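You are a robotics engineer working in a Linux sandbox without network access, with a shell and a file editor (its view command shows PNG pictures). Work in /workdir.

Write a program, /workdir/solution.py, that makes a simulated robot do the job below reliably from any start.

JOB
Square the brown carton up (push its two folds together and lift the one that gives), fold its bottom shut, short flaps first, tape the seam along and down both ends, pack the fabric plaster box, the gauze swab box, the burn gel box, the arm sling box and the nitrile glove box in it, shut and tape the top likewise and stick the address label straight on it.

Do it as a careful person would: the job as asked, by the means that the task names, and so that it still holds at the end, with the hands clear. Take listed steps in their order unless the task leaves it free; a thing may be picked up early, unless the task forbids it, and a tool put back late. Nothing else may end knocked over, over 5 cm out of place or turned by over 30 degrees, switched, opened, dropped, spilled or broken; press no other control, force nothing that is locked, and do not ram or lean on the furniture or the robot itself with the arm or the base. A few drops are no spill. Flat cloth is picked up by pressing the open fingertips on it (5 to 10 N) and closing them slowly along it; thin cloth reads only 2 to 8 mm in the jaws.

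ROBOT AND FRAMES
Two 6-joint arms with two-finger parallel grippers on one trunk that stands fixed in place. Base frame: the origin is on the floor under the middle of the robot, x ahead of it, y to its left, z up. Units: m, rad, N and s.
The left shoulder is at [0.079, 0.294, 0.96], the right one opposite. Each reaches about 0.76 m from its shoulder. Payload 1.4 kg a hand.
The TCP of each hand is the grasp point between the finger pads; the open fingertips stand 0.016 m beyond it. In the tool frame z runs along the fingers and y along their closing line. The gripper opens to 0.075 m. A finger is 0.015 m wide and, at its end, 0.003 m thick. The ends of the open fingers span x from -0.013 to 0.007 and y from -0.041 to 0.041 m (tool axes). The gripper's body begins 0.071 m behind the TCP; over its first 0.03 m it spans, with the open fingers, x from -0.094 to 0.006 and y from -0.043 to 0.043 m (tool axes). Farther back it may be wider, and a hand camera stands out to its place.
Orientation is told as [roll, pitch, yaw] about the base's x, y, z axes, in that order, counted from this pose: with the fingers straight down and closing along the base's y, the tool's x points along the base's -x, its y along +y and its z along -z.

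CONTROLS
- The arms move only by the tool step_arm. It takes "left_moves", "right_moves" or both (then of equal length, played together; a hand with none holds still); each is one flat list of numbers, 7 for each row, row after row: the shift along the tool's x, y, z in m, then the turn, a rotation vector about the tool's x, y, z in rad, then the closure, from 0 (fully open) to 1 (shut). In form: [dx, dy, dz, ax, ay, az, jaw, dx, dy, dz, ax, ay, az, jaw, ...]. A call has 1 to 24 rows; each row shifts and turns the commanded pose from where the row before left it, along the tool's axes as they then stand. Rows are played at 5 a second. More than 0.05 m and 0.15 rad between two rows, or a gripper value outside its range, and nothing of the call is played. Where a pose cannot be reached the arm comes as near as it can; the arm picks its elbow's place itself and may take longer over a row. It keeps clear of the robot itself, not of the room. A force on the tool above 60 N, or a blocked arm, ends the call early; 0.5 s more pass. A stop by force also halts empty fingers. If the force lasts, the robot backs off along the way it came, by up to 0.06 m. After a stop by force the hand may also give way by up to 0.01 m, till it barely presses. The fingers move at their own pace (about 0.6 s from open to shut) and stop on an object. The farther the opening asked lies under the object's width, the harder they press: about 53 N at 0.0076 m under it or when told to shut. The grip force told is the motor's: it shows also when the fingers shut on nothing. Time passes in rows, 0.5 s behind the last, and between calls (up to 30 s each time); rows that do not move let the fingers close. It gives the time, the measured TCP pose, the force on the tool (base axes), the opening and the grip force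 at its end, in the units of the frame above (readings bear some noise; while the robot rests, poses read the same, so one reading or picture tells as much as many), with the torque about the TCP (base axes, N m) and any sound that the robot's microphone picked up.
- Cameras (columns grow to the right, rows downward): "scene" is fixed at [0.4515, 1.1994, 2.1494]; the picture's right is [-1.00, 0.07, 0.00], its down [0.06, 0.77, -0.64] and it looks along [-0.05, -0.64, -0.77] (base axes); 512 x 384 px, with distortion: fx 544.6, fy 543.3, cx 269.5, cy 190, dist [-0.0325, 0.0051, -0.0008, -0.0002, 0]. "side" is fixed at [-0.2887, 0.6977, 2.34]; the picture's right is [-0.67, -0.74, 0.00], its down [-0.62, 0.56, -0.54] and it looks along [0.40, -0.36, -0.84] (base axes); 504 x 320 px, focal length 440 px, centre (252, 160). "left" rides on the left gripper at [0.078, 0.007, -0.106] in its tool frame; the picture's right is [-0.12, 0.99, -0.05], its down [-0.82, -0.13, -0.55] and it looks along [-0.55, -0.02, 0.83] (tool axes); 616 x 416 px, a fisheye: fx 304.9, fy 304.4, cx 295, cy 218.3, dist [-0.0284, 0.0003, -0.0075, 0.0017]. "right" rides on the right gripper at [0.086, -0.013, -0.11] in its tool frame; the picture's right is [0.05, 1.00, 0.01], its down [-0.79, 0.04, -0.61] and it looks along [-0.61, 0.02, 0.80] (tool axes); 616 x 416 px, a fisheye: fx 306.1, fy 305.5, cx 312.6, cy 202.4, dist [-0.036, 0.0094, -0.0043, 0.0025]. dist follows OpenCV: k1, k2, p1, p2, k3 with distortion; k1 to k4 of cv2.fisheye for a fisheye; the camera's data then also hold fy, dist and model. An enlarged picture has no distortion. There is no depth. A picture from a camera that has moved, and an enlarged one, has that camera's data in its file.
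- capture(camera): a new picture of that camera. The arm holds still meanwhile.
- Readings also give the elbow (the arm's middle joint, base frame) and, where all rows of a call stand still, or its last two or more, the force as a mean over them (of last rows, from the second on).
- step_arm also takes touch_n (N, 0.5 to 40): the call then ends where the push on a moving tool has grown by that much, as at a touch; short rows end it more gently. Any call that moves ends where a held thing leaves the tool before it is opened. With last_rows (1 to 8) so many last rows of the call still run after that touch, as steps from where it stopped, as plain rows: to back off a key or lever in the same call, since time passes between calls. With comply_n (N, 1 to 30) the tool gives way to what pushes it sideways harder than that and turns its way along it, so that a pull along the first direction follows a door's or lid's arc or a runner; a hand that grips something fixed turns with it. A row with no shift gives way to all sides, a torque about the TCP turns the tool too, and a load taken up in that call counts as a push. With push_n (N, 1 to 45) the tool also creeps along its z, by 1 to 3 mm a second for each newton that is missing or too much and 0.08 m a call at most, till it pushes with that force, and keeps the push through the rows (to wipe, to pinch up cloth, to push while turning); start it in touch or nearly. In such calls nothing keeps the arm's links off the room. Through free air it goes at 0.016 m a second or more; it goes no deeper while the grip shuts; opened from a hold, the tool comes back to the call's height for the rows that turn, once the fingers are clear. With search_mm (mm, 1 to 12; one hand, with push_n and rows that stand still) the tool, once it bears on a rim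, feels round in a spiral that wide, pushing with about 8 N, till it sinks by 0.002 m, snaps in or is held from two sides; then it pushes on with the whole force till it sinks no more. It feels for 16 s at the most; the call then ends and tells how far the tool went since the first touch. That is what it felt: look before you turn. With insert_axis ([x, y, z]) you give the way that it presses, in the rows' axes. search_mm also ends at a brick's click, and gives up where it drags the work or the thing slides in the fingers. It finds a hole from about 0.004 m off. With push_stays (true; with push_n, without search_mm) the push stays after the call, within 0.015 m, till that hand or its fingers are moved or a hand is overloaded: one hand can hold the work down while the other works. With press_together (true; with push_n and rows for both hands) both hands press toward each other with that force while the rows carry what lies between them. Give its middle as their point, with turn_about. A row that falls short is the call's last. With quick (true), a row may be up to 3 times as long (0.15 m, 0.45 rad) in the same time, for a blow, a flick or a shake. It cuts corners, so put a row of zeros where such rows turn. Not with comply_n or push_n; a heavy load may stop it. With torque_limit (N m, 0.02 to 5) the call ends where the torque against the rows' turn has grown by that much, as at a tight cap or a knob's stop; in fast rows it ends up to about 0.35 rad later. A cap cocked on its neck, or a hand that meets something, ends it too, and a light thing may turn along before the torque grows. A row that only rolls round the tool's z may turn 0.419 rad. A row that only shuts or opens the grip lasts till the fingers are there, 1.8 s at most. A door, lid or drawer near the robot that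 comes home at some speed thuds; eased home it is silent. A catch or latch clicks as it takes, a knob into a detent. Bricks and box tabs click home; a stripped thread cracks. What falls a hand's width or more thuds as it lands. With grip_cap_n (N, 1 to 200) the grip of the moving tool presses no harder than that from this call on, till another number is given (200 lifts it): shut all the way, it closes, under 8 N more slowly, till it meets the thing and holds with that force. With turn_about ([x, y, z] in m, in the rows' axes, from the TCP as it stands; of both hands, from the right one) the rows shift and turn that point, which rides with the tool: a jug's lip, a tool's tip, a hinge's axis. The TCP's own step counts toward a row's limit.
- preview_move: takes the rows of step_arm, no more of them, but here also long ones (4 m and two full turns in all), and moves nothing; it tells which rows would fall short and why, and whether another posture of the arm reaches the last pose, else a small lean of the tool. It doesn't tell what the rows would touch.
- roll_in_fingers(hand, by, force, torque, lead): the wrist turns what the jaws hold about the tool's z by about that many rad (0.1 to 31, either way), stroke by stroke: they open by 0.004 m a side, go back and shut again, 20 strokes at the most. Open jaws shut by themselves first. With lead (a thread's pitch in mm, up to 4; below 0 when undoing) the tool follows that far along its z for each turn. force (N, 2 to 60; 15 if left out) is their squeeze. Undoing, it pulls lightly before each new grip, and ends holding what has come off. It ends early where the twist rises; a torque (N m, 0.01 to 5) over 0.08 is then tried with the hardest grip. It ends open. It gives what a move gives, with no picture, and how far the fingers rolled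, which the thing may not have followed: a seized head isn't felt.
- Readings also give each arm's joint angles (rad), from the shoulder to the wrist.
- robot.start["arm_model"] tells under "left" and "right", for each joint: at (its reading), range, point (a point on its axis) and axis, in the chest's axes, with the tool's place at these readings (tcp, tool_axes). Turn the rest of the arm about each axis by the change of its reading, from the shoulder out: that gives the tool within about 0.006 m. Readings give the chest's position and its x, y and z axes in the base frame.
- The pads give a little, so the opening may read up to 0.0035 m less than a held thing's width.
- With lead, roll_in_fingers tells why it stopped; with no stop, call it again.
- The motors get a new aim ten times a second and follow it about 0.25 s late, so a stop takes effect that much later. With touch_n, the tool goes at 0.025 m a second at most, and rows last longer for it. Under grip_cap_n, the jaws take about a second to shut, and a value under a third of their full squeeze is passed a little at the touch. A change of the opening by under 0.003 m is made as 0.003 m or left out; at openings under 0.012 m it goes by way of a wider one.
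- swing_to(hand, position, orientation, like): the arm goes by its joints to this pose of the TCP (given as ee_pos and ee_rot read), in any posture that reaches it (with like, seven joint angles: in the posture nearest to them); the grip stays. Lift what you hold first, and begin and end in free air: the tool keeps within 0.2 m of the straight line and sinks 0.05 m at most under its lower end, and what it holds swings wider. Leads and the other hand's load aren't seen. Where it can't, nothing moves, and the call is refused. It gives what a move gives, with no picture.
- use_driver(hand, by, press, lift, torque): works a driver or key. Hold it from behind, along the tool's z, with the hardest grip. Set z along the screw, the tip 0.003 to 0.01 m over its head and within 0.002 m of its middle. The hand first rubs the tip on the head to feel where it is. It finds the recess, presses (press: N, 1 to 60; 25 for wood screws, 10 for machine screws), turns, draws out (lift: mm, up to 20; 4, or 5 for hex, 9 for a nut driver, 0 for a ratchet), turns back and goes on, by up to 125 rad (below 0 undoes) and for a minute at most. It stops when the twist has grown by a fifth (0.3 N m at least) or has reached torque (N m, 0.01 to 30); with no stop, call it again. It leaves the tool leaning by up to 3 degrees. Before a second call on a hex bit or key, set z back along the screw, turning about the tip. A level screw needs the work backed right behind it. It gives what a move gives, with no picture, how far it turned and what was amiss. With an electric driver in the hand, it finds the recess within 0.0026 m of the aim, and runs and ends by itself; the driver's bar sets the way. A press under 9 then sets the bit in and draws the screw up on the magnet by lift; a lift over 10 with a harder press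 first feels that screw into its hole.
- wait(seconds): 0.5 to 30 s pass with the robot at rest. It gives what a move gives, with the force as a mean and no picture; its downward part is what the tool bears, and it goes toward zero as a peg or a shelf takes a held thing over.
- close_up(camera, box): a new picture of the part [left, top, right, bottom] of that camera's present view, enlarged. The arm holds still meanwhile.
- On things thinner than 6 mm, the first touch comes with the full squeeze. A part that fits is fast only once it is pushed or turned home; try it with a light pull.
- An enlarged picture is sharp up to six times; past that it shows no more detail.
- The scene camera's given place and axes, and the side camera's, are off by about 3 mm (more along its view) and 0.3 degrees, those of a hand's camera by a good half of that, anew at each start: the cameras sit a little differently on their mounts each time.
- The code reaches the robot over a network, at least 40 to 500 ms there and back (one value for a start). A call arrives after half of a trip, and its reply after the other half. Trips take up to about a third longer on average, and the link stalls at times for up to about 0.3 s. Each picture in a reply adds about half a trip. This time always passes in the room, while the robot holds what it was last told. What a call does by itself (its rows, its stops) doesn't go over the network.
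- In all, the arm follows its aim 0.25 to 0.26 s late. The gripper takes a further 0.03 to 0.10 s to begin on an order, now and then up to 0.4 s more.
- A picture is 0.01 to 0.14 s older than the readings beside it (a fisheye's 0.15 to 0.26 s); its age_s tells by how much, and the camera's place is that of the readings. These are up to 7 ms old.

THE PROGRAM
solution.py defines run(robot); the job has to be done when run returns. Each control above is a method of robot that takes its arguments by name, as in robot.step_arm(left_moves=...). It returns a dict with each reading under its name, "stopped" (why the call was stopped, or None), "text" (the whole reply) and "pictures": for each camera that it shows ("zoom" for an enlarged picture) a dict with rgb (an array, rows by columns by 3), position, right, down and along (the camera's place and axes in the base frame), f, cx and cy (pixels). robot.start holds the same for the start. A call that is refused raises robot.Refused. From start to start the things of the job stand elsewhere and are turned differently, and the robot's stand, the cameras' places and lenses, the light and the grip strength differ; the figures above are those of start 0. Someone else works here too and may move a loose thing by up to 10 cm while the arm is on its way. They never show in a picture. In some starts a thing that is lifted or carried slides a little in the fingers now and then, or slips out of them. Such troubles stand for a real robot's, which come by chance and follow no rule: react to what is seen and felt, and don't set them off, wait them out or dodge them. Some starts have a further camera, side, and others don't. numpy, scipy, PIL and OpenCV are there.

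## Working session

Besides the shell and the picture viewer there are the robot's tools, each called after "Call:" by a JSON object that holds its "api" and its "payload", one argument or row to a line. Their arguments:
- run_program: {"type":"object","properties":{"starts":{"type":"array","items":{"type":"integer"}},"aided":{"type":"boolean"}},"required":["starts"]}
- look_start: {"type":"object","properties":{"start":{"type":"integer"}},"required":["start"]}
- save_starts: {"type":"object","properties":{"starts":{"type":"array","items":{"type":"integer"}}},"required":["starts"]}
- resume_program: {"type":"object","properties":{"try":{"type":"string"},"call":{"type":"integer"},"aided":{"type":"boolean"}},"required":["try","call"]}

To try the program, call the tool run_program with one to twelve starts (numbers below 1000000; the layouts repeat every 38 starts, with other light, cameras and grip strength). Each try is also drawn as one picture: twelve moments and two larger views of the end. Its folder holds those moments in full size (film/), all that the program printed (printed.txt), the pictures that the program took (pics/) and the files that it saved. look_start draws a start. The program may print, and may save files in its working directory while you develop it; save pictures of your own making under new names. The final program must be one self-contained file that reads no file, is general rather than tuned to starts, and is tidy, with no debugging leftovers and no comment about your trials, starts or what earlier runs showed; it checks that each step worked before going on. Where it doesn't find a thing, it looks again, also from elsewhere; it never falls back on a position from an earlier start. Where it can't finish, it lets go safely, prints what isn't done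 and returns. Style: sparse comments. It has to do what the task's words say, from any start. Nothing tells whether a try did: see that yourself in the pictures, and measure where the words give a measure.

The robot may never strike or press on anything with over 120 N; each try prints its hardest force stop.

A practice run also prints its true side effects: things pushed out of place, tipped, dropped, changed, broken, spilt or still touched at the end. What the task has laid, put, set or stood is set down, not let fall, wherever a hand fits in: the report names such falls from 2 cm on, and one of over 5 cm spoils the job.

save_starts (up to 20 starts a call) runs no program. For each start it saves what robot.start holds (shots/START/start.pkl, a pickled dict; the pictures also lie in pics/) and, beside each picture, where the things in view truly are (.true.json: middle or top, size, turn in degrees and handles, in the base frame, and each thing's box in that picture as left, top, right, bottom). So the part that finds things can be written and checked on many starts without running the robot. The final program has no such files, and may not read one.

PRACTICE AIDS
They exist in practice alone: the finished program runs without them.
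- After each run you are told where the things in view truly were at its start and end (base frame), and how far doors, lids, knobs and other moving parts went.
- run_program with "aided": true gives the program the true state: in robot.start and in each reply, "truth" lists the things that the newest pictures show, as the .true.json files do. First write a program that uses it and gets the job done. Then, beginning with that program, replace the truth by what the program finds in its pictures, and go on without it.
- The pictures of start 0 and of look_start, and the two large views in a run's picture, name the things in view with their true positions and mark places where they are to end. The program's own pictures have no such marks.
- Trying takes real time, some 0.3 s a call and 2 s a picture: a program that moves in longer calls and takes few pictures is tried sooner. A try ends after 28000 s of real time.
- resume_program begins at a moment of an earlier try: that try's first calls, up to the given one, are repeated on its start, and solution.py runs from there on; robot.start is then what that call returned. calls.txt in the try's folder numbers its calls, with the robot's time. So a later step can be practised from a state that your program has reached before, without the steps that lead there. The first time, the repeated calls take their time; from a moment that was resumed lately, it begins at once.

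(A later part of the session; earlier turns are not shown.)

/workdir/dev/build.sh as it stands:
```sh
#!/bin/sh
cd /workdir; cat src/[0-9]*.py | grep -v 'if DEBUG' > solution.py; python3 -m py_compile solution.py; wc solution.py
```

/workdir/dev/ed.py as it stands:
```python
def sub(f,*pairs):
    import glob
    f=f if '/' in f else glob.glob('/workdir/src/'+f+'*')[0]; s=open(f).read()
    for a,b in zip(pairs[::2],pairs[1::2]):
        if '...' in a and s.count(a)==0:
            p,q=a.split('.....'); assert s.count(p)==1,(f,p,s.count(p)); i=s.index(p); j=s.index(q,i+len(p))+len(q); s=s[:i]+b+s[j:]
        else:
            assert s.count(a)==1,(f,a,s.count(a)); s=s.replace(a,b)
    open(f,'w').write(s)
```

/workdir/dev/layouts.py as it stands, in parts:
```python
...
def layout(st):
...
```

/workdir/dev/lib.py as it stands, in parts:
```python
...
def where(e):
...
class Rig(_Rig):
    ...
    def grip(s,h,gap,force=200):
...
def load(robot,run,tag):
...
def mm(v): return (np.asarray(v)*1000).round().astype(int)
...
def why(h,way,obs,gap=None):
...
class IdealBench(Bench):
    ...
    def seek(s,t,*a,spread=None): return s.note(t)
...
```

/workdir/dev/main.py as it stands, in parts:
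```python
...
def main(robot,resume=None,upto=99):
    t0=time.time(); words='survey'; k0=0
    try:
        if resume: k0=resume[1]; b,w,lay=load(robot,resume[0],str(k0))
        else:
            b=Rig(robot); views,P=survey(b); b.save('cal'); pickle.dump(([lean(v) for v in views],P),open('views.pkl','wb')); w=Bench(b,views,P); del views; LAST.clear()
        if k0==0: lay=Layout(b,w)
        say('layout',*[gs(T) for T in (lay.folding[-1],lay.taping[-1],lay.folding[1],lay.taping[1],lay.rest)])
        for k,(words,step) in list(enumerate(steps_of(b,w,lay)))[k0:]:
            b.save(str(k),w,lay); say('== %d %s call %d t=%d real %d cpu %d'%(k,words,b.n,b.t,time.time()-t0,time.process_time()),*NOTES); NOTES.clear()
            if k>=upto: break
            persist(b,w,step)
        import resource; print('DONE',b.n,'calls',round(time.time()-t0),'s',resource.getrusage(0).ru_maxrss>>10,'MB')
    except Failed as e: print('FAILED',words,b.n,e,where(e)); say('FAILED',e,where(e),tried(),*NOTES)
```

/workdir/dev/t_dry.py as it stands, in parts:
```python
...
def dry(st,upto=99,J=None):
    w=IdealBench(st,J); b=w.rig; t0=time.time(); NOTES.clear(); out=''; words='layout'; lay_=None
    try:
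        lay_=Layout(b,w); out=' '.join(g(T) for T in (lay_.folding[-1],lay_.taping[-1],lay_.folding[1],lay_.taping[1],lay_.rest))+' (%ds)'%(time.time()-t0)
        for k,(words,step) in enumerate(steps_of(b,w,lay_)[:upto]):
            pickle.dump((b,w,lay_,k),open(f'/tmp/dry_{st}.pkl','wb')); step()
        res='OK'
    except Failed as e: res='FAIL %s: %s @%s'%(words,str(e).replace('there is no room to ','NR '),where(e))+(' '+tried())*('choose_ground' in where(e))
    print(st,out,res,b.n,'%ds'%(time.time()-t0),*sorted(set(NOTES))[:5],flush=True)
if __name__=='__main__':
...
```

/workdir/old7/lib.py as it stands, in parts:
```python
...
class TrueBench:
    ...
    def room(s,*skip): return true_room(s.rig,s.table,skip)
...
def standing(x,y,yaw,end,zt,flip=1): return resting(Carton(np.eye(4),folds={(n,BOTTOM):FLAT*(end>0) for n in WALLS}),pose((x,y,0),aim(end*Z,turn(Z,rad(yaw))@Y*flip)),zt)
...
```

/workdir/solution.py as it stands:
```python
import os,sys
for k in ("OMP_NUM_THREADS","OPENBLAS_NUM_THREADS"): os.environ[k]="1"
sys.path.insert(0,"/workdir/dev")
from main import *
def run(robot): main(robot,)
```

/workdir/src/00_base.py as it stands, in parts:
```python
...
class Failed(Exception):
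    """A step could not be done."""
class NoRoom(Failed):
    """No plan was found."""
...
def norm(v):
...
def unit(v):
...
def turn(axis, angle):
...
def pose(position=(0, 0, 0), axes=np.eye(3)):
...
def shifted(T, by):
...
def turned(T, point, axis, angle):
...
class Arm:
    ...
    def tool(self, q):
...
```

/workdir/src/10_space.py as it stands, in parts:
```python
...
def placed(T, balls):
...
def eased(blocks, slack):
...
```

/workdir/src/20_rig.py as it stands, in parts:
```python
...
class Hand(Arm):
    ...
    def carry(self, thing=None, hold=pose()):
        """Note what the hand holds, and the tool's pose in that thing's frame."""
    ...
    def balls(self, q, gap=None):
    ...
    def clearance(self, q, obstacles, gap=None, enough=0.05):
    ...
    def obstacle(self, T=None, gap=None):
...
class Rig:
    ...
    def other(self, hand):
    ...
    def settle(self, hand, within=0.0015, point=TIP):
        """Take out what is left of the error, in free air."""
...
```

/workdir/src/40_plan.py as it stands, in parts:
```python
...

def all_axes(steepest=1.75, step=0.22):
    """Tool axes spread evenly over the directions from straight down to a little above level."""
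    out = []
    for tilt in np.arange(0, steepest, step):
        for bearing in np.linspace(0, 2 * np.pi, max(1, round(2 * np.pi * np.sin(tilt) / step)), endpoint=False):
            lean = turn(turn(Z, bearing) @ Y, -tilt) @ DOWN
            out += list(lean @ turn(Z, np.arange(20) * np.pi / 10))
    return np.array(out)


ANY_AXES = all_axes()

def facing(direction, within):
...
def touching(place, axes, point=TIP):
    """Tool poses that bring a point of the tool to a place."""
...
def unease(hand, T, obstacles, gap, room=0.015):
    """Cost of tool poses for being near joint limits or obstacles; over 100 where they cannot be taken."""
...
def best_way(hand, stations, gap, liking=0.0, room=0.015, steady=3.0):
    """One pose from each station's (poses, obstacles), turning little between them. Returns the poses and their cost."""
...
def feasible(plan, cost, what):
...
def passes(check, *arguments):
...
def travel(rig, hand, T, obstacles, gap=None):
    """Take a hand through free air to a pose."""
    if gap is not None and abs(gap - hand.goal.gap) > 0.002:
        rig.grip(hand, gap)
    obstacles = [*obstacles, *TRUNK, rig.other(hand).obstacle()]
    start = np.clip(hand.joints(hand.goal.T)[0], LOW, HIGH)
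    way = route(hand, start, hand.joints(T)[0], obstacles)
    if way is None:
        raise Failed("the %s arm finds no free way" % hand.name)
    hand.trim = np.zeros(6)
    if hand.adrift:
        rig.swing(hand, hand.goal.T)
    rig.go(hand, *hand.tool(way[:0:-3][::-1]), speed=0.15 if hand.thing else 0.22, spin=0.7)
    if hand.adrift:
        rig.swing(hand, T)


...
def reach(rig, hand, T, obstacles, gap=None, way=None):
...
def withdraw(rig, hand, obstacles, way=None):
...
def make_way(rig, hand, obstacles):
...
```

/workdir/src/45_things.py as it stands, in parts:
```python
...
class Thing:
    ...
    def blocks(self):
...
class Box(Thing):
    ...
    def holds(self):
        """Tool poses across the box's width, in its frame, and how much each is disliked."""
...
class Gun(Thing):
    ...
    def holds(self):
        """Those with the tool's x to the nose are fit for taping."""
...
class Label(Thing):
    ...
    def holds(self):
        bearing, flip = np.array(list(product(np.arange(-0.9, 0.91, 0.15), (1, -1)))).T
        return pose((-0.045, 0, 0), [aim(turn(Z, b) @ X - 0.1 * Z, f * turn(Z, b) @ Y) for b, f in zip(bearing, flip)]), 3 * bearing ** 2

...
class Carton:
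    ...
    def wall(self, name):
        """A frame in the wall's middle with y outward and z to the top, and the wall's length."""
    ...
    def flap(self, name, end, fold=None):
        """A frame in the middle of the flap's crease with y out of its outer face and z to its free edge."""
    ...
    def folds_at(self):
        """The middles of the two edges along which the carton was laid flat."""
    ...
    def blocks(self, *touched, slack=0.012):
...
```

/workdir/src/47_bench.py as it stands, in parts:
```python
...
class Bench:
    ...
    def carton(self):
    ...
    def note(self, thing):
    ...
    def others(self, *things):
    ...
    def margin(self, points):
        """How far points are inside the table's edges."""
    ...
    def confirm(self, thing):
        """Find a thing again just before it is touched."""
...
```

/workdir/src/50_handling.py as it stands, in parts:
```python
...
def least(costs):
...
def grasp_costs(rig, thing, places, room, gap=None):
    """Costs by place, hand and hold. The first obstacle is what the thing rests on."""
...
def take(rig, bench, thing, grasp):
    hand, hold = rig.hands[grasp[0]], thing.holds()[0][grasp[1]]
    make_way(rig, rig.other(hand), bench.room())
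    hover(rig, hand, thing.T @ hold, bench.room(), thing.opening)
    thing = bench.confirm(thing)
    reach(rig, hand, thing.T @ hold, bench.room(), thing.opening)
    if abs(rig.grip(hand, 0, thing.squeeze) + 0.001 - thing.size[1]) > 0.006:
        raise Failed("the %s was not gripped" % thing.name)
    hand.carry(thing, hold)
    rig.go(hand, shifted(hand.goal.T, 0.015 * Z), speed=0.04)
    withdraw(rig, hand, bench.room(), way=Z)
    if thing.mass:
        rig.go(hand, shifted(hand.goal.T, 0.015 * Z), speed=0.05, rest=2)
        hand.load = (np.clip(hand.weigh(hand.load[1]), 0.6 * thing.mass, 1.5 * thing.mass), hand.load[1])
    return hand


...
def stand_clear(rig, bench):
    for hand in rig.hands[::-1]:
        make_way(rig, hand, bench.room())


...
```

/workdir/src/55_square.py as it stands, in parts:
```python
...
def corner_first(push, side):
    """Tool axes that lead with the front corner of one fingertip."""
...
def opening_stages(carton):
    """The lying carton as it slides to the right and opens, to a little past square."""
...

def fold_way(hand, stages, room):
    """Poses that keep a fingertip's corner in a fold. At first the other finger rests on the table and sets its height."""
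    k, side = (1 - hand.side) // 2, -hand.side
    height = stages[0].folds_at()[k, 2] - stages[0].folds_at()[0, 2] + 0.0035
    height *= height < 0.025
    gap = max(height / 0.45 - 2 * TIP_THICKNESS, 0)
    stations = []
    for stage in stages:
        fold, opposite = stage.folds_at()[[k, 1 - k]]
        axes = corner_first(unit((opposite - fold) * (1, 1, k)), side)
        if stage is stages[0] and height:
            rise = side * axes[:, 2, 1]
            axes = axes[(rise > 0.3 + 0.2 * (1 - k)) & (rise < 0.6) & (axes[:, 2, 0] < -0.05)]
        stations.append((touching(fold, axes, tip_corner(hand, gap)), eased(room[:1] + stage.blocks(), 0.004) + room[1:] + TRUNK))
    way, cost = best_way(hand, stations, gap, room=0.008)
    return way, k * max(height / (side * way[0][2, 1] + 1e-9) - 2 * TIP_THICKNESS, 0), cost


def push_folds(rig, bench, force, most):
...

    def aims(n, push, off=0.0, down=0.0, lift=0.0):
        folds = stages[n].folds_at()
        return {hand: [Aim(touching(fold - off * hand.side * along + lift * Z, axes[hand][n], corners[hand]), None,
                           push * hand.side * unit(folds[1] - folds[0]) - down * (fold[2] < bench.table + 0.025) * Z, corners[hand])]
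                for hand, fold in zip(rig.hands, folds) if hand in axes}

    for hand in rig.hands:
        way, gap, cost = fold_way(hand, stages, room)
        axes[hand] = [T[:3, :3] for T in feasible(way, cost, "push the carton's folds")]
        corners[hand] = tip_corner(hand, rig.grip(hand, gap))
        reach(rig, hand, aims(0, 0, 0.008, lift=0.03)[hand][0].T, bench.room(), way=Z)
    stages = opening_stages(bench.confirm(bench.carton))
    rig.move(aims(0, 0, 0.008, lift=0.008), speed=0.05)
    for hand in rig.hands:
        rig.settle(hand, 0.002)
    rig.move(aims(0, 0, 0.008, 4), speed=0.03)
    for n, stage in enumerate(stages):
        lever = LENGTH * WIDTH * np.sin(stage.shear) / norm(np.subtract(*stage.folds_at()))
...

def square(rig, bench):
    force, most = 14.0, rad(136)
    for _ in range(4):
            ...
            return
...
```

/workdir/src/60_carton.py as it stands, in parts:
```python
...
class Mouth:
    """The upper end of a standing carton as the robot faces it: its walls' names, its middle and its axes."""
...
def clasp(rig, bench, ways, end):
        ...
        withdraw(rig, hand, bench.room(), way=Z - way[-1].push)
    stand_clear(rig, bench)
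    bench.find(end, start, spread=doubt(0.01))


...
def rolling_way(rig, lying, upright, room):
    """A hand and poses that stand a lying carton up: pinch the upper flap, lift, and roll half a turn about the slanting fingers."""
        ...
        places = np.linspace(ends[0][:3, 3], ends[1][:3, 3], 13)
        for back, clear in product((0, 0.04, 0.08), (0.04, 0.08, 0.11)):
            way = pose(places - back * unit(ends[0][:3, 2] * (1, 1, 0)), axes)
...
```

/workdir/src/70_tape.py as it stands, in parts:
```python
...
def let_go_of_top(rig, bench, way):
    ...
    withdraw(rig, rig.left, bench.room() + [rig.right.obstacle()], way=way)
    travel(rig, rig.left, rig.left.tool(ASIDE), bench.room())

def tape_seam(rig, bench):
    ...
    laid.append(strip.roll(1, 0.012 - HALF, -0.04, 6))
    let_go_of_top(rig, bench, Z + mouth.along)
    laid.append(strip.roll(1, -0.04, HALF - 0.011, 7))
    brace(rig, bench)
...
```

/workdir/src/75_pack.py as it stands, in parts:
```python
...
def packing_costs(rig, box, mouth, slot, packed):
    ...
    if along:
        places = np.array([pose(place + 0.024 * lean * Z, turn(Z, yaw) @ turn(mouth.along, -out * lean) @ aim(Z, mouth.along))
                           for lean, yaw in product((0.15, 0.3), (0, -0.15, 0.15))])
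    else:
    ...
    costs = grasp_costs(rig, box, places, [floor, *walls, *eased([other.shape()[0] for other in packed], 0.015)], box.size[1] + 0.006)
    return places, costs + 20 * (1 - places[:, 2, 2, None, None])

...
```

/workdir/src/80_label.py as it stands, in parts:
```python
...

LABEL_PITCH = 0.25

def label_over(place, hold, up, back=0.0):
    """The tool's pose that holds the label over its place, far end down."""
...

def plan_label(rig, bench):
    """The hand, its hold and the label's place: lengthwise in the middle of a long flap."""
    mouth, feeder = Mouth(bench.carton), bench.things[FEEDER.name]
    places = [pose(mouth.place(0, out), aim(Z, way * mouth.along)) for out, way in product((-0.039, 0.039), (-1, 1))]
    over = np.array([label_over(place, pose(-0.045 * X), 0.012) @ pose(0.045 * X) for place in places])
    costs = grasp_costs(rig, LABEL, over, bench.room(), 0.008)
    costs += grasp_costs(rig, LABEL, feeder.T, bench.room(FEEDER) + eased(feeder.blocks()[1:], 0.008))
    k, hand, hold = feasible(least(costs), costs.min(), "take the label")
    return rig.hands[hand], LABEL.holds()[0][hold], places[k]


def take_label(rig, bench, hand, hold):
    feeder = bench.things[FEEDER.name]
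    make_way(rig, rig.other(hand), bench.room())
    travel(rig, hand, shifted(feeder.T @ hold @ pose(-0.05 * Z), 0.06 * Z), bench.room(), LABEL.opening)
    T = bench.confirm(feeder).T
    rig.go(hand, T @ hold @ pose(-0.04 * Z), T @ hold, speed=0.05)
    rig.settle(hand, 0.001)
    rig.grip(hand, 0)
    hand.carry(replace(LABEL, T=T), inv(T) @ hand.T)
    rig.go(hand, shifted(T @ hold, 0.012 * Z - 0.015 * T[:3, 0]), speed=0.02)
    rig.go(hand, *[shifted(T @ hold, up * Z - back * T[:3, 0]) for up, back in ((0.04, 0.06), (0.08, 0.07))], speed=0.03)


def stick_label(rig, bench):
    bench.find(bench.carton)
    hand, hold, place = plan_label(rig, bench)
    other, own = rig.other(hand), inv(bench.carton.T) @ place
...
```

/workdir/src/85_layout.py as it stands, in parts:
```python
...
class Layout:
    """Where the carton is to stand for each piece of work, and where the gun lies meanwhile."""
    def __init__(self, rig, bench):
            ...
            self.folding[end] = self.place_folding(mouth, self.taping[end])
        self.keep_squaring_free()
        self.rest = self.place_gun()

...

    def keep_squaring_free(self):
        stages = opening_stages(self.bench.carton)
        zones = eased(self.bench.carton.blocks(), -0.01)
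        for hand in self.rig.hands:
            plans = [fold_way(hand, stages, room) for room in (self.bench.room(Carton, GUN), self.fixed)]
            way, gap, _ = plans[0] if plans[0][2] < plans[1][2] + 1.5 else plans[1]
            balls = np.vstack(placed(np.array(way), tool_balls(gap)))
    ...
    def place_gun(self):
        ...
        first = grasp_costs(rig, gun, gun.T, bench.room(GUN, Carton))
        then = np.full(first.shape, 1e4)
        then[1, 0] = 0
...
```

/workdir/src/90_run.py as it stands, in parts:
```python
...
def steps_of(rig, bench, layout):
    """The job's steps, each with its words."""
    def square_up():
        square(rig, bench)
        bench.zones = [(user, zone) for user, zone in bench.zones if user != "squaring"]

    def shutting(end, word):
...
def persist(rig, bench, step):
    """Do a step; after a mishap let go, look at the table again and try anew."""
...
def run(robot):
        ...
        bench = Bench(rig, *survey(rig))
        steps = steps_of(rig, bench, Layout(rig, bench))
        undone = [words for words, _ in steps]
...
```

```bash
cd /workdir; cat > dev/t.py <<'E'
from ed import sub
sub('40','''def all_axes(steepest=1.75, step=0.22):''','''def all_axes(step, rolls):''','np.arange(0, steepest, step)','np.arange(0, 1.75, step)','np.arange(20) * np.pi / 10','np.arange(rolls) * 2 * np.pi / rolls',
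'ANY_AXES = all_axes()','ANY_AXES, FINE_AXES = all_axes(0.22, 20), all_axes(0.11, 32)')
sub('55','''def corner_first(push, side):.....0.016)
''','''def corner_first(axes, push, side):
    """The tool axes that lead with the front corner of the fingertip on that side."""
    x, y, z = (axes.mT @ push).T * vec(1, side, 1)[:, None]
    return axes[(x > 0.15) & (y > 0.15) & (z - 0.14 * y > 0.1)]


def tip_corner(side, gap):
    return vec(0.007, side * (gap / 2 + TIP_THICKNESS), 0.016)
''','''def fold_way(hand, stages, room):''','''def fold_way(hand, stages, room, side):''',
'''k, side = (1 - hand.side) // 2, -hand.side''','''k = (1 - hand.side) // 2''',
'''        axes = corner_first(unit((opposite - fold) * (1, 1, k)), side)
        if stage is stages[0] and height:
''','''        low = stage is stages[0] and height
        axes = corner_first(FINE_AXES if low else ANY_AXES, unit((opposite - fold) * (1, 1, k)), side)
        if low:
''','tip_corner(hand, gap)), eased','tip_corner(side, gap)), eased',
'''TIP_THICKNESS, 0), cost
''','''TIP_THICKNESS, 0), side, cost


def best_fold_way(hand, stages, room):
    plan = fold_way(hand, stages, room, -hand.side)
    return plan if plan[-1] < 100 else fold_way(hand, stages, room, hand.side)
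''','way, gap, cost = fold_way(hand, stages, room)','way, gap, side, cost = best_fold_way(hand, stages, room)','tip_corner(hand, rig','tip_corner(side, rig')
sub('85','plans = [fold_way(','plans = [best_fold_way(','way, gap, _ = plans[0] if plans[0][2] < plans[1][2] + 1.5','way, gap, *_ = plans[0] if plans[0][-1] < plans[1][-1] + 1.5')
from lib import *
for st in (21,27,30):
    w=IdealBench(st); b=w.rig; S=opening_stages(w.carton); room=w.room(Carton,GUN,*BOXES)
    for side in (-1,1):
        h=b.left; way,gap,_,c=fold_way(h,S,room,side); print(st,side,round(c,1),way[0][:3,0].round(1),end=' ')
        why(h,way,[eased(room[:1],.004)+room[1:]+TRUNK+eased(s.blocks(),.004) for s in S],gap)
E
W=900 dev/py t.py
```

```text
21 -1 121.2 [-0.7 -0.4 -0.6] left z[ 0.7 -0.4 -0.5] J4:0.51 o5/b28:-2 | z[ 0.6 -0.4 -0.6] J3:0.69 o18/b39:4 | z[ 0.6 -0.4 -0.6] J3:0.69 o5/b82:2 | z[ 0.6 -0.6 -0.5] J4:0.33 o0/b3:3 | z[ 0.6 -0.6 -0.5] J4:0.27 o0/b3:2
21 1 10366.7 [ 0.4 -0.9 -0.1] left z[-0.5 -0.1 -0.9] J6:-0.12 o6/b76:-18 | z[ 0.5 -0.4 -0.8] J6:0.11 o5/b74:1 | z[ 0.3 -0.5 -0.8] J6:0.08 o5/b74:-2 | z[ 0.1 -0.6 -0.8] J6:0.07 o0/b32:-1 | z[-0.  -0.4 -0.9] J6:0.07 o15/b94:-12
27 -1 341.3 [-0.7 -0.7 -0.1] left z[ 0.4 -0.3 -0.9] J3:0.13 o7/b94:-35 | z[ 0.2 -0.4 -0.9] J3:0.35 o0/b0:2 | z[ 0.2 -0.4 -0.9] J3:0.36 o0/b0:2 | z[ 0.2 -0.4 -0.9] J3:0.39 o18/b39:2 | z[ 0.3 -0.7 -0.6] J3:0.41 o0/b82:-5
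27 1 10248.5 [ 0.8 -0.6 -0.1] left z[-0.3 -0.4 -0.9] J6:-0.13 o0/b39:4 | z[-0.3 -0.7 -0.6] J6:0.22 o0/b36:0 | z[-0.3 -0.7 -0.6] J6:0.12 o0/b36:0 | z[-0.1 -0.8 -0.6] J6:0.05 o0/b72:-3 | z[-0.6 -0.7 -0.5] J6:0.06 o0/b105:-8
30 -1 9.8 [-0.9 -0.4 -0.1] left z[ 0.3 -0.5 -0.9] J3:0.72 o0/b3:4 | z[ 0.3 -0.5 -0.8] J3:0.67 o0/b3:4 | z[ 0.3 -0.5 -0.8] J3:0.70 o18/b39:4 | z[ 0.3 -0.7 -0.6] J3:0.66 o0/b3:2 | z[ 0.3 -0.7 -0.6] J3:0.67 o18/b39:2
30 1 40008.3 [ 0.5 -0.8 -0.1] left z[-0.5 -0.2 -0.9] J6:-0.32 o0/b39:4 | z[-0.5 -0.4 -0.8] J6:0.06 o0/b36:1 | z[-0.5 -0.4 -0.8] J6:-0.01 o0/b36:1 | z[-0.5 -0.4 -0.8] J6:-0.09 o20/b94:-10 | z[-0.5 -0.4 -0.8] J6:-0.11 o20/b91:-8
```

```bash
cd /workdir; cat > dev/t.py <<'E'
from ed import sub
sub('40','''def all_axes(step, rolls):''','''def all_axes(step=0.22):''','np.arange(rolls) * 2 * np.pi / rolls','np.arange(20) * np.pi / 10',
'ANY_AXES, FINE_AXES = all_axes(0.22, 20), all_axes(0.11, 32)','ANY_AXES = all_axes()')
sub('55','''def corner_first(axes, push, side):.....0.016)
''','''def corner_first(push, side):
    """Tool axes that lead with the front corner of one fingertip."""
    x, y, z = (ANY_AXES.mT @ push).T * vec(1, side, 1)[:, None]
    return ANY_AXES[(x > 0.15) & (y > 0.15) & (z - 0.14 * y > 0.1)]


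def tip_corner(hand, gap):
    return vec(0.007, -hand.side * (gap / 2 + TIP_THICKNESS), 0.016)
''','''def fold_way(hand, stages, room, side):''','''def fold_way(hand, stages, room):''',
'''k = (1 - hand.side) // 2''','''k, side = (1 - hand.side) // 2, -hand.side''',
'''        low = stage is.....if low:
''','''        axes = corner_first(unit((opposite - fold) * (1, 1, k)), side)
        if stage is stages[0] and height:
''','tip_corner(side, gap)), eased','tip_corner(hand, gap)), eased',
'''TIP_THICKNESS, 0), side, cost.....room, hand.side)
''','''TIP_THICKNESS, 0), cost
''','way, gap, side, cost = best_fold_way(hand, stages, room)','way, gap, cost = fold_way(hand, stages, room)','tip_corner(side, rig','tip_corner(hand, rig')
sub('85','plans = [best_fold_way(','plans = [fold_way(','way, gap, *_','way, gap, _')
from lib import *
b,w,lay,k=pickle.load(open(f'/tmp/dry_37.pkl','rb')); room=w.room(Carton); lying=w.carton; up=standing(lying,lay.folding[-1],-1); print(mm(lying.T[:3,3]),w.table)
name=max(WALLS, key=lambda wall: lying.wall(wall)[0][2, 1]); f=lambda c:''.join('.' if x>1000 else 'x' if x>100 else '#' for x in c)
for hand,flip in product(b.hands,(0,np.pi)):
    print(hand.name,int(flip),end=' ')
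    for slant in np.arange(-.9,.91,.3):
        hold = pose((0, 0, FLAP - 0.028), turn(Y, slant) @ DOWN @ turn(Z, flip))
        print(*[f(unease(hand,c.flap(name,-1,-np.arange(.25,1.1,.15))[0]@hold,room+TRUNK,.05)) for c in (lying,up)],sep='>',end=' ')
    print()
for d in ((0,-.04),(0,-.08),(0,-.12),(.02,0),(.04,0),(0,.05)): print(d,passes(rolling_way,b,replace(lying,T=shifted(lying.T,(*d,0))),up,room),end=' ')
E
W=900 dev/py t.py
```

```text
[319  18 812] 0.734
left 0 .xx###>...... xxx###>...... xxx###>...... xxx###>...... .xx###>...... ......>...... ......>...... 
left 3 ......>...... ......>...... ......>...... ......>...... ......>###### ......>###### ......>###### 
right 0 ......>###### ......>###### ......>###### ......>###### ......>###### .x....>###### ..#...>..###x 
right 3 ......>###### ......>###### .xx###>###### xxx###>###### xxx###>###### xxx###>...... .xx###>...... 
(0, -0.04) False (0, -0.08) False (0, -0.12) False (0.02, 0) False (0.04, 0) False (0, 0.05) False 
```

```bash
cd /workdir; cat > dev/t.py <<'E'
from ed import sub
sub('60','''        ends, total = [], 3 * slant ** 2.....0.06)[0]
''','''        bends = np.arange(0.25, 1.0, 0.1)
        first, last = (carton.flap(name, end, -bends)[0] @ hold for carton in (lying, upright))
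        open_ones = pose(at(lying.flap(name, end)[0], hold[:3, 3]), first[:, :3, :3])
        taking = unease(hand, first, room + TRUNK, 0.014) + unease(hand, open_ones, room + TRUNK, 0.06) + 4 * bends ** 2
        leaving = (unease(hand, last, room + TRUNK, 0.05) + 4 * bends ** 2)[:5]
        before, ends = open_ones[taking.argmin()], (first[taking.argmin()], last[leaving.argmin()])
        total = 3 * slant ** 2 + taking.min() + leaving.min()
''','product((0, 0.04, 0.08), (0.04','product((0, 0.04, 0.08, -0.04), (0.04')
from lib import *
b,w,lay,k=pickle.load(open(f'/tmp/dry_37.pkl','rb')); room=w.room(Carton); lying=w.carton; up=standing(lying,lay.folding[-1],-1)
for d in ((0,0),(-.01,0),(-.02,0),(0,-.04),(0,-.08),(.02,0),(0,.05)):
    try: h,way=rolling_way(b,replace(lying,T=shifted(lying.T,(*d,0))),up,room); print(d,h.name,way[0][:3,2].round(2),mm(way[2][:3,3]-way[1][:3,3]))
    except NoRoom: print(d,'no')
E
W=900 dev/py t.py
```

```text
(0, 0) no
(-0.01, 0) no
(-0.02, 0) no
(0, -0.04) no
(0, -0.08) no
(0.02, 0) right [ 0.55  0.31 -0.78] [ 35  20 158]
(0, 0.05) no
```

```bash
cd /workdir; cat > dev/t.py <<'E'
from ed import sub
sub('40','raise Failed("the %s arm finds no','raise NoRoom("the %s arm finds no')
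sub('60','0.08, -0.04)','0.08)')
sub('45','aim(turn(Z, b) @ X - 0.1 * Z,','aim(turn(Z, b) @ X,')
sub('50','''def draw_nearer(rig, bench, box):.....bench.seek(bench.things[box.name])
''','''def shove(rig, bench, thing, spot, step, down, lean):
    """Set shut fingertips on a spot, pressing down with a force, and take the thing a step along the table."""
    moved, room = replace(thing, T=shifted(thing.T, step)), bench.room(thing)
    stations = [(touching(place, facing(-Z, lean)), eased(room[:1] + state.blocks(), 0.008) + room[1:] + TRUNK)
                for place, state in ((spot, thing), (spot + step, moved))]
    way, cost, hand = min(((*best_way(hand, stations, 0, steady=20), hand) for hand in rig.hands), key=lambda plan: plan[1])
    start, end = feasible(way, cost, "reach the " + thing.name)
    make_way(rig, rig.other(hand), bench.room())
    reach(rig, hand, shifted(start, 0.025 * Z), bench.room(), 0, way=Z)
    bench.confirm(thing)
    rig.go(hand, start, Aim(start, 0, -down * Z), Aim(end, 0, down * (unit(step) / 2 - Z)), shifted(end, 0.004 * Z), speed=0.04)
    bench.note(moved)
    withdraw(rig, hand, bench.room(), way=Z)
    return bench.seek(moved)


def draw_nearer(rig, bench, box):
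    """Press on a box's nearer end and slide it towards the shoulder; it swings round behind the fingertips."""
    shoulder = min((hand.base for hand in rig.hands), key=lambda base: norm(base - box.T[:3, 3]))
    spot = min(at(box.T, box.size * [(0.25, 0, 0.5), (-0.25, 0, 0.5)]), key=lambda point: norm(point - shoulder))
    steps = turn(Z, vec(0, 0.4, -0.4, 0.8, -0.8)) @ unit((shoulder - spot) * (1, 1, 0)) * vec(0.1, 0.07, 0.04)[:, None, None]
    steps = steps.reshape(-1, 3)
    swept = np.concatenate([placed(shifted(box.T, share * steps), box.balls()) for share in (0.5, 1)], axis=1)
    return shove(rig, bench, box, spot, steps[clearance(swept, bench.others(box), 0.025).argmax()], 4, 1.3)


def bring_within_reach(rig, bench):
    for _ in range(3):
        for box in bench.boxes:
            if grasp_costs(rig, box, box.T, [bench.top]).min() > 100:
                passes(draw_nearer, rig, bench, box)
''','''    for hand in rig.hands[::-1]:
        make_way(rig, hand, bench.room())
''','''    passes(make_way, rig, rig.right, bench.room())
    for hand in rig.hands:
        make_way(rig, hand, bench.room())
''')
sub('55','''def square(rig, bench):
''','''def shift_flat(rig, bench, goal):
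    """Push the flat carton to the right and away from the robot, as far as it lies short of a place."""
    for axis in (0, 2):
        way, (first, second) = bench.carton.T[:3, axis], bench.carton.folds_at()
        lacking = (goal - bench.carton.T[:3, 3]) @ way
        if lacking > 0.015:
            spot = (first if axis == 0 else (first + second) / 2 - (LONG_PIVOT + FLAP) * way) - 0.012 * way
            overhangs = bench.margin(spot) < 0.01
            shove(rig, bench, bench.carton, vec(*spot[:2], bench.table + 0.004 * overhangs), (lacking + 0.008) * way, 2 * (not overhangs), 0.5)


def square(rig, bench):
''')
sub('70','''    travel(rig, rig.left, rig.left.tool(ASIDE), bench.room())''','''    return passes(travel, rig, rig.left, rig.left.tool(ASIDE), bench.room())''',
'''    let_go_of_top(rig, bench, Z + mouth.along)
''','''    feasible(None, 100 * (not let_go_of_top(rig, bench, Z + mouth.along)), "take the left hand off the seam")
''')
sub('75','''0.024 * lean * Z, turn''','''(0.024 * lean + lift) * Z, turn''','''for lean, yaw in product((0.15, 0.3), (0, -0.15, 0.15))])''','''for (lean, lift), yaw in product(((0.15, 0), (0.3, 0), (0.2, 0.006), (0.2, 0.011)), (0, -0.15, 0.15))])''',
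'''costs + 20 * (1 - places[:, 2, 2, None, None])''','''costs + 200 * (places[:, 2, 3, None, None] - place[2])''')
sub('80','LABEL_PITCH = 0.25','LABEL_PITCH = 0.35',
'''def plan_label(rig, bench):.....speed=0.03)
''','''def plan_label(rig, bench):
    """The hand, its hold, how far it bends the label's free end up, and the label's place: lengthwise in the middle of a long flap."""
    mouth, feeder = Mouth(bench.carton), bench.things[FEEDER.name]
    places = [pose(mouth.place(0, out), aim(Z, way * mouth.along)) for out, way in product((-0.039, 0.039), (-1, 1))]
    over = np.array([label_over(place, pose(-0.045 * X), 0.012) @ pose(0.045 * X) for place in places])
    pitches = vec(0.1, 0.25, 0.4, 0.55)
    bends = turned(pose(), -0.016 * X, Y, pitches)
    taking = sum(grasp_costs(rig, LABEL, feeder.T @ pose(off) @ bends, bench.room(FEEDER) + eased(feeder.blocks()[1:], 0.008))
                 for off in (0 * X, -0.035 * X, vec(-0.05, 0, 0.04))) / 3
    taking = np.where(taking > 33, 1e4, taking + 6 * pitches[:, None, None] ** 2)
    costs = grasp_costs(rig, LABEL, over, bench.room(), 0.008) + taking.min(axis=0)
    k, hand, hold = feasible(least(costs), costs.min(), "take the label")
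    return rig.hands[hand], LABEL.holds()[0][hold], bends[taking[:, hand, hold].argmin()], places[k]


def take_label(rig, bench, hand, hold, bend):
    feeder = bench.things[FEEDER.name]
    make_way(rig, rig.other(hand), bench.room())
    travel(rig, hand, feeder.T @ pose((-0.035, 0, 0.06)) @ bend @ hold, bench.room(), LABEL.opening)
    T = bench.confirm(feeder).T
    rig.go(hand, T @ pose(-0.035 * X) @ bend @ hold, T @ bend @ hold, speed=0.05)
    rig.settle(hand, 0.001)
    rig.grip(hand, 0)
    hand.carry(replace(LABEL, T=T), inv(T @ bend) @ hand.T)
    rig.go(hand, *T @ pose([(-0.015, 0, 0.012), (-0.05, 0, 0.04), (-0.055, 0, 0.08)]) @ bend @ hold, speed=0.025)
''','hand, hold, place = plan_label','hand, hold, bend, place = plan_label','take_label(rig, bench, hand, hold)\n','take_label(rig, bench, hand, hold, bend)\n',
'''    make_way(rig, hand, bench.room())
    bench.label = own''','''    withdraw(rig, other, bench.room() + [hand.obstacle()], way=Z + place[:3, 0])
    bench.label = own''',
'''    make_way(rig, rig.other(hand), bench.room())
    poses =''','''    stand_clear(rig, bench)
    poses =''')
sub('85','''        self.keep_squaring_free()
''','''        self.squaring = self.place_squaring()
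        self.keep_squaring_free()
''','''    def keep_squaring_free(self):
        stages = opening_stages(self.bench.carton)
        zones = eased(self.bench.carton.blocks(), -0.01)
''','''    def place_squaring(self):
        """The flat carton, shifted as little as will let it be squared and stood up."""
        flat = self.bench.carton
        for along, away in sorted(product((0, 0.03, 0.06, 0.09), (0, 0.03, 0.05)), key=sum):
            carton = replace(flat, T=flat.T @ pose((along, 0, away)))
            stages = opening_stages(replace(carton, T=carton.T @ pose((-0.004, 0, -0.006))))
            lying = replace(stages[-1], shear=FLAT)
            if (all(fold_way(hand, stages, self.fixed)[2] < 100 for hand in self.rig.hands)
                    and passes(rolling_way, self.rig, lying, standing(lying, self.folding[BOTTOM], BOTTOM), self.fixed)):
                return carton
        return flat

    def keep_squaring_free(self):
        stages = opening_stages(self.squaring)
        zones = eased(self.bench.carton.blocks() + self.squaring.blocks(), -0.01)
''','''then = np.full(first.shape, 1e4)''','''then = np.full(first.shape, 25.0)''')
sub('90','''    def square_up():
''','''    def square_up():
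        if bench.carton.shear < rad(10):
            shift_flat(rig, bench, layout.squaring.T[:3, 3])
''','''        steps = steps_of''','''        persist(rig, bench, lambda: bring_within_reach(rig, bench))
        steps = steps_of''')
sub('/workdir/dev/main.py','if k0==0: lay=','if k0==0: persist(b,w,lambda:bring_within_reach(b,w)); lay=')
sub('/workdir/dev/t_dry.py',"lay_=Layout(b,w); out=","bring_within_reach(b,w); lay_=Layout(b,w); out=","+' (%ds)'%(time.time()-t0)","+' sh%s'%mm((inv(w.carton.T)@lay_.squaring.T)[[0,2],3])",
"*sorted(set(NOTES))[:5]","*sorted(set(n.split('<')[0]+n[-9:] for n in NOTES))[:3]","res='OK'","res='OK'; out=out[out.index('sh'):].replace('sh[0 0]','')")
E
dev/py t.py; timeout 570 dev/py t_dry.py '[0,26,18,35,21,27,37,16,25,4,5,7,12]'
```

```text
26 44,5,25 48,7,55 48,2,25 51,3,50 62,-25,0 sh[0 0] FAIL tape the bottom: NR move the tape gun @put_aside:107<fetch:118<tape_seam:148 158 41s
0  OK 586 63s
18 43,5,25 44,10,60 48,0,25 48,0,45 62,-32,15 sh[0 0] FAIL tape the bottom: NR move the tape gun @put_aside:107<fetch:118<tape_seam:148 149 33s
21 35,-14,20 35,-14,20 36,-9,20 38,-17,15 32,-55,-135 sh[30  0] FAIL pack the boxes: NR reach the gauze swab box @shove:74<draw_nearer:91<put_aside:105<fetch:118<bring:124<pack_one:34 319 45s
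35 51,-6,10 52,0,50 52,-5,15 54,3,50 57,-32,60 sh[0 0] FAIL pack the boxes: NR move the burn gel box @put_aside:107<fetch:118<bring:124<pack_one:34 280 58s
27 sh[30 50] OK 581 76s
37 sh[ 0 30] OK 625 81s
25  OK 561 60s
16  OK 574 68s
4  OK 593 56s limit r take:49 J4 -0.02
5 sh[ 0 30] OK 561 56s limit r take:49 J4 -0.01
7  OK 577 51s
12  OK 579 56s
```

```bash
cd /workdir; dev/sol; (setsid nohup sh -c 'while true; do free -m | sed -n 2p >> /tmp/mem.txt; sleep 15; done' >/dev/null 2>&1 &)
```

```text
(no output)
```

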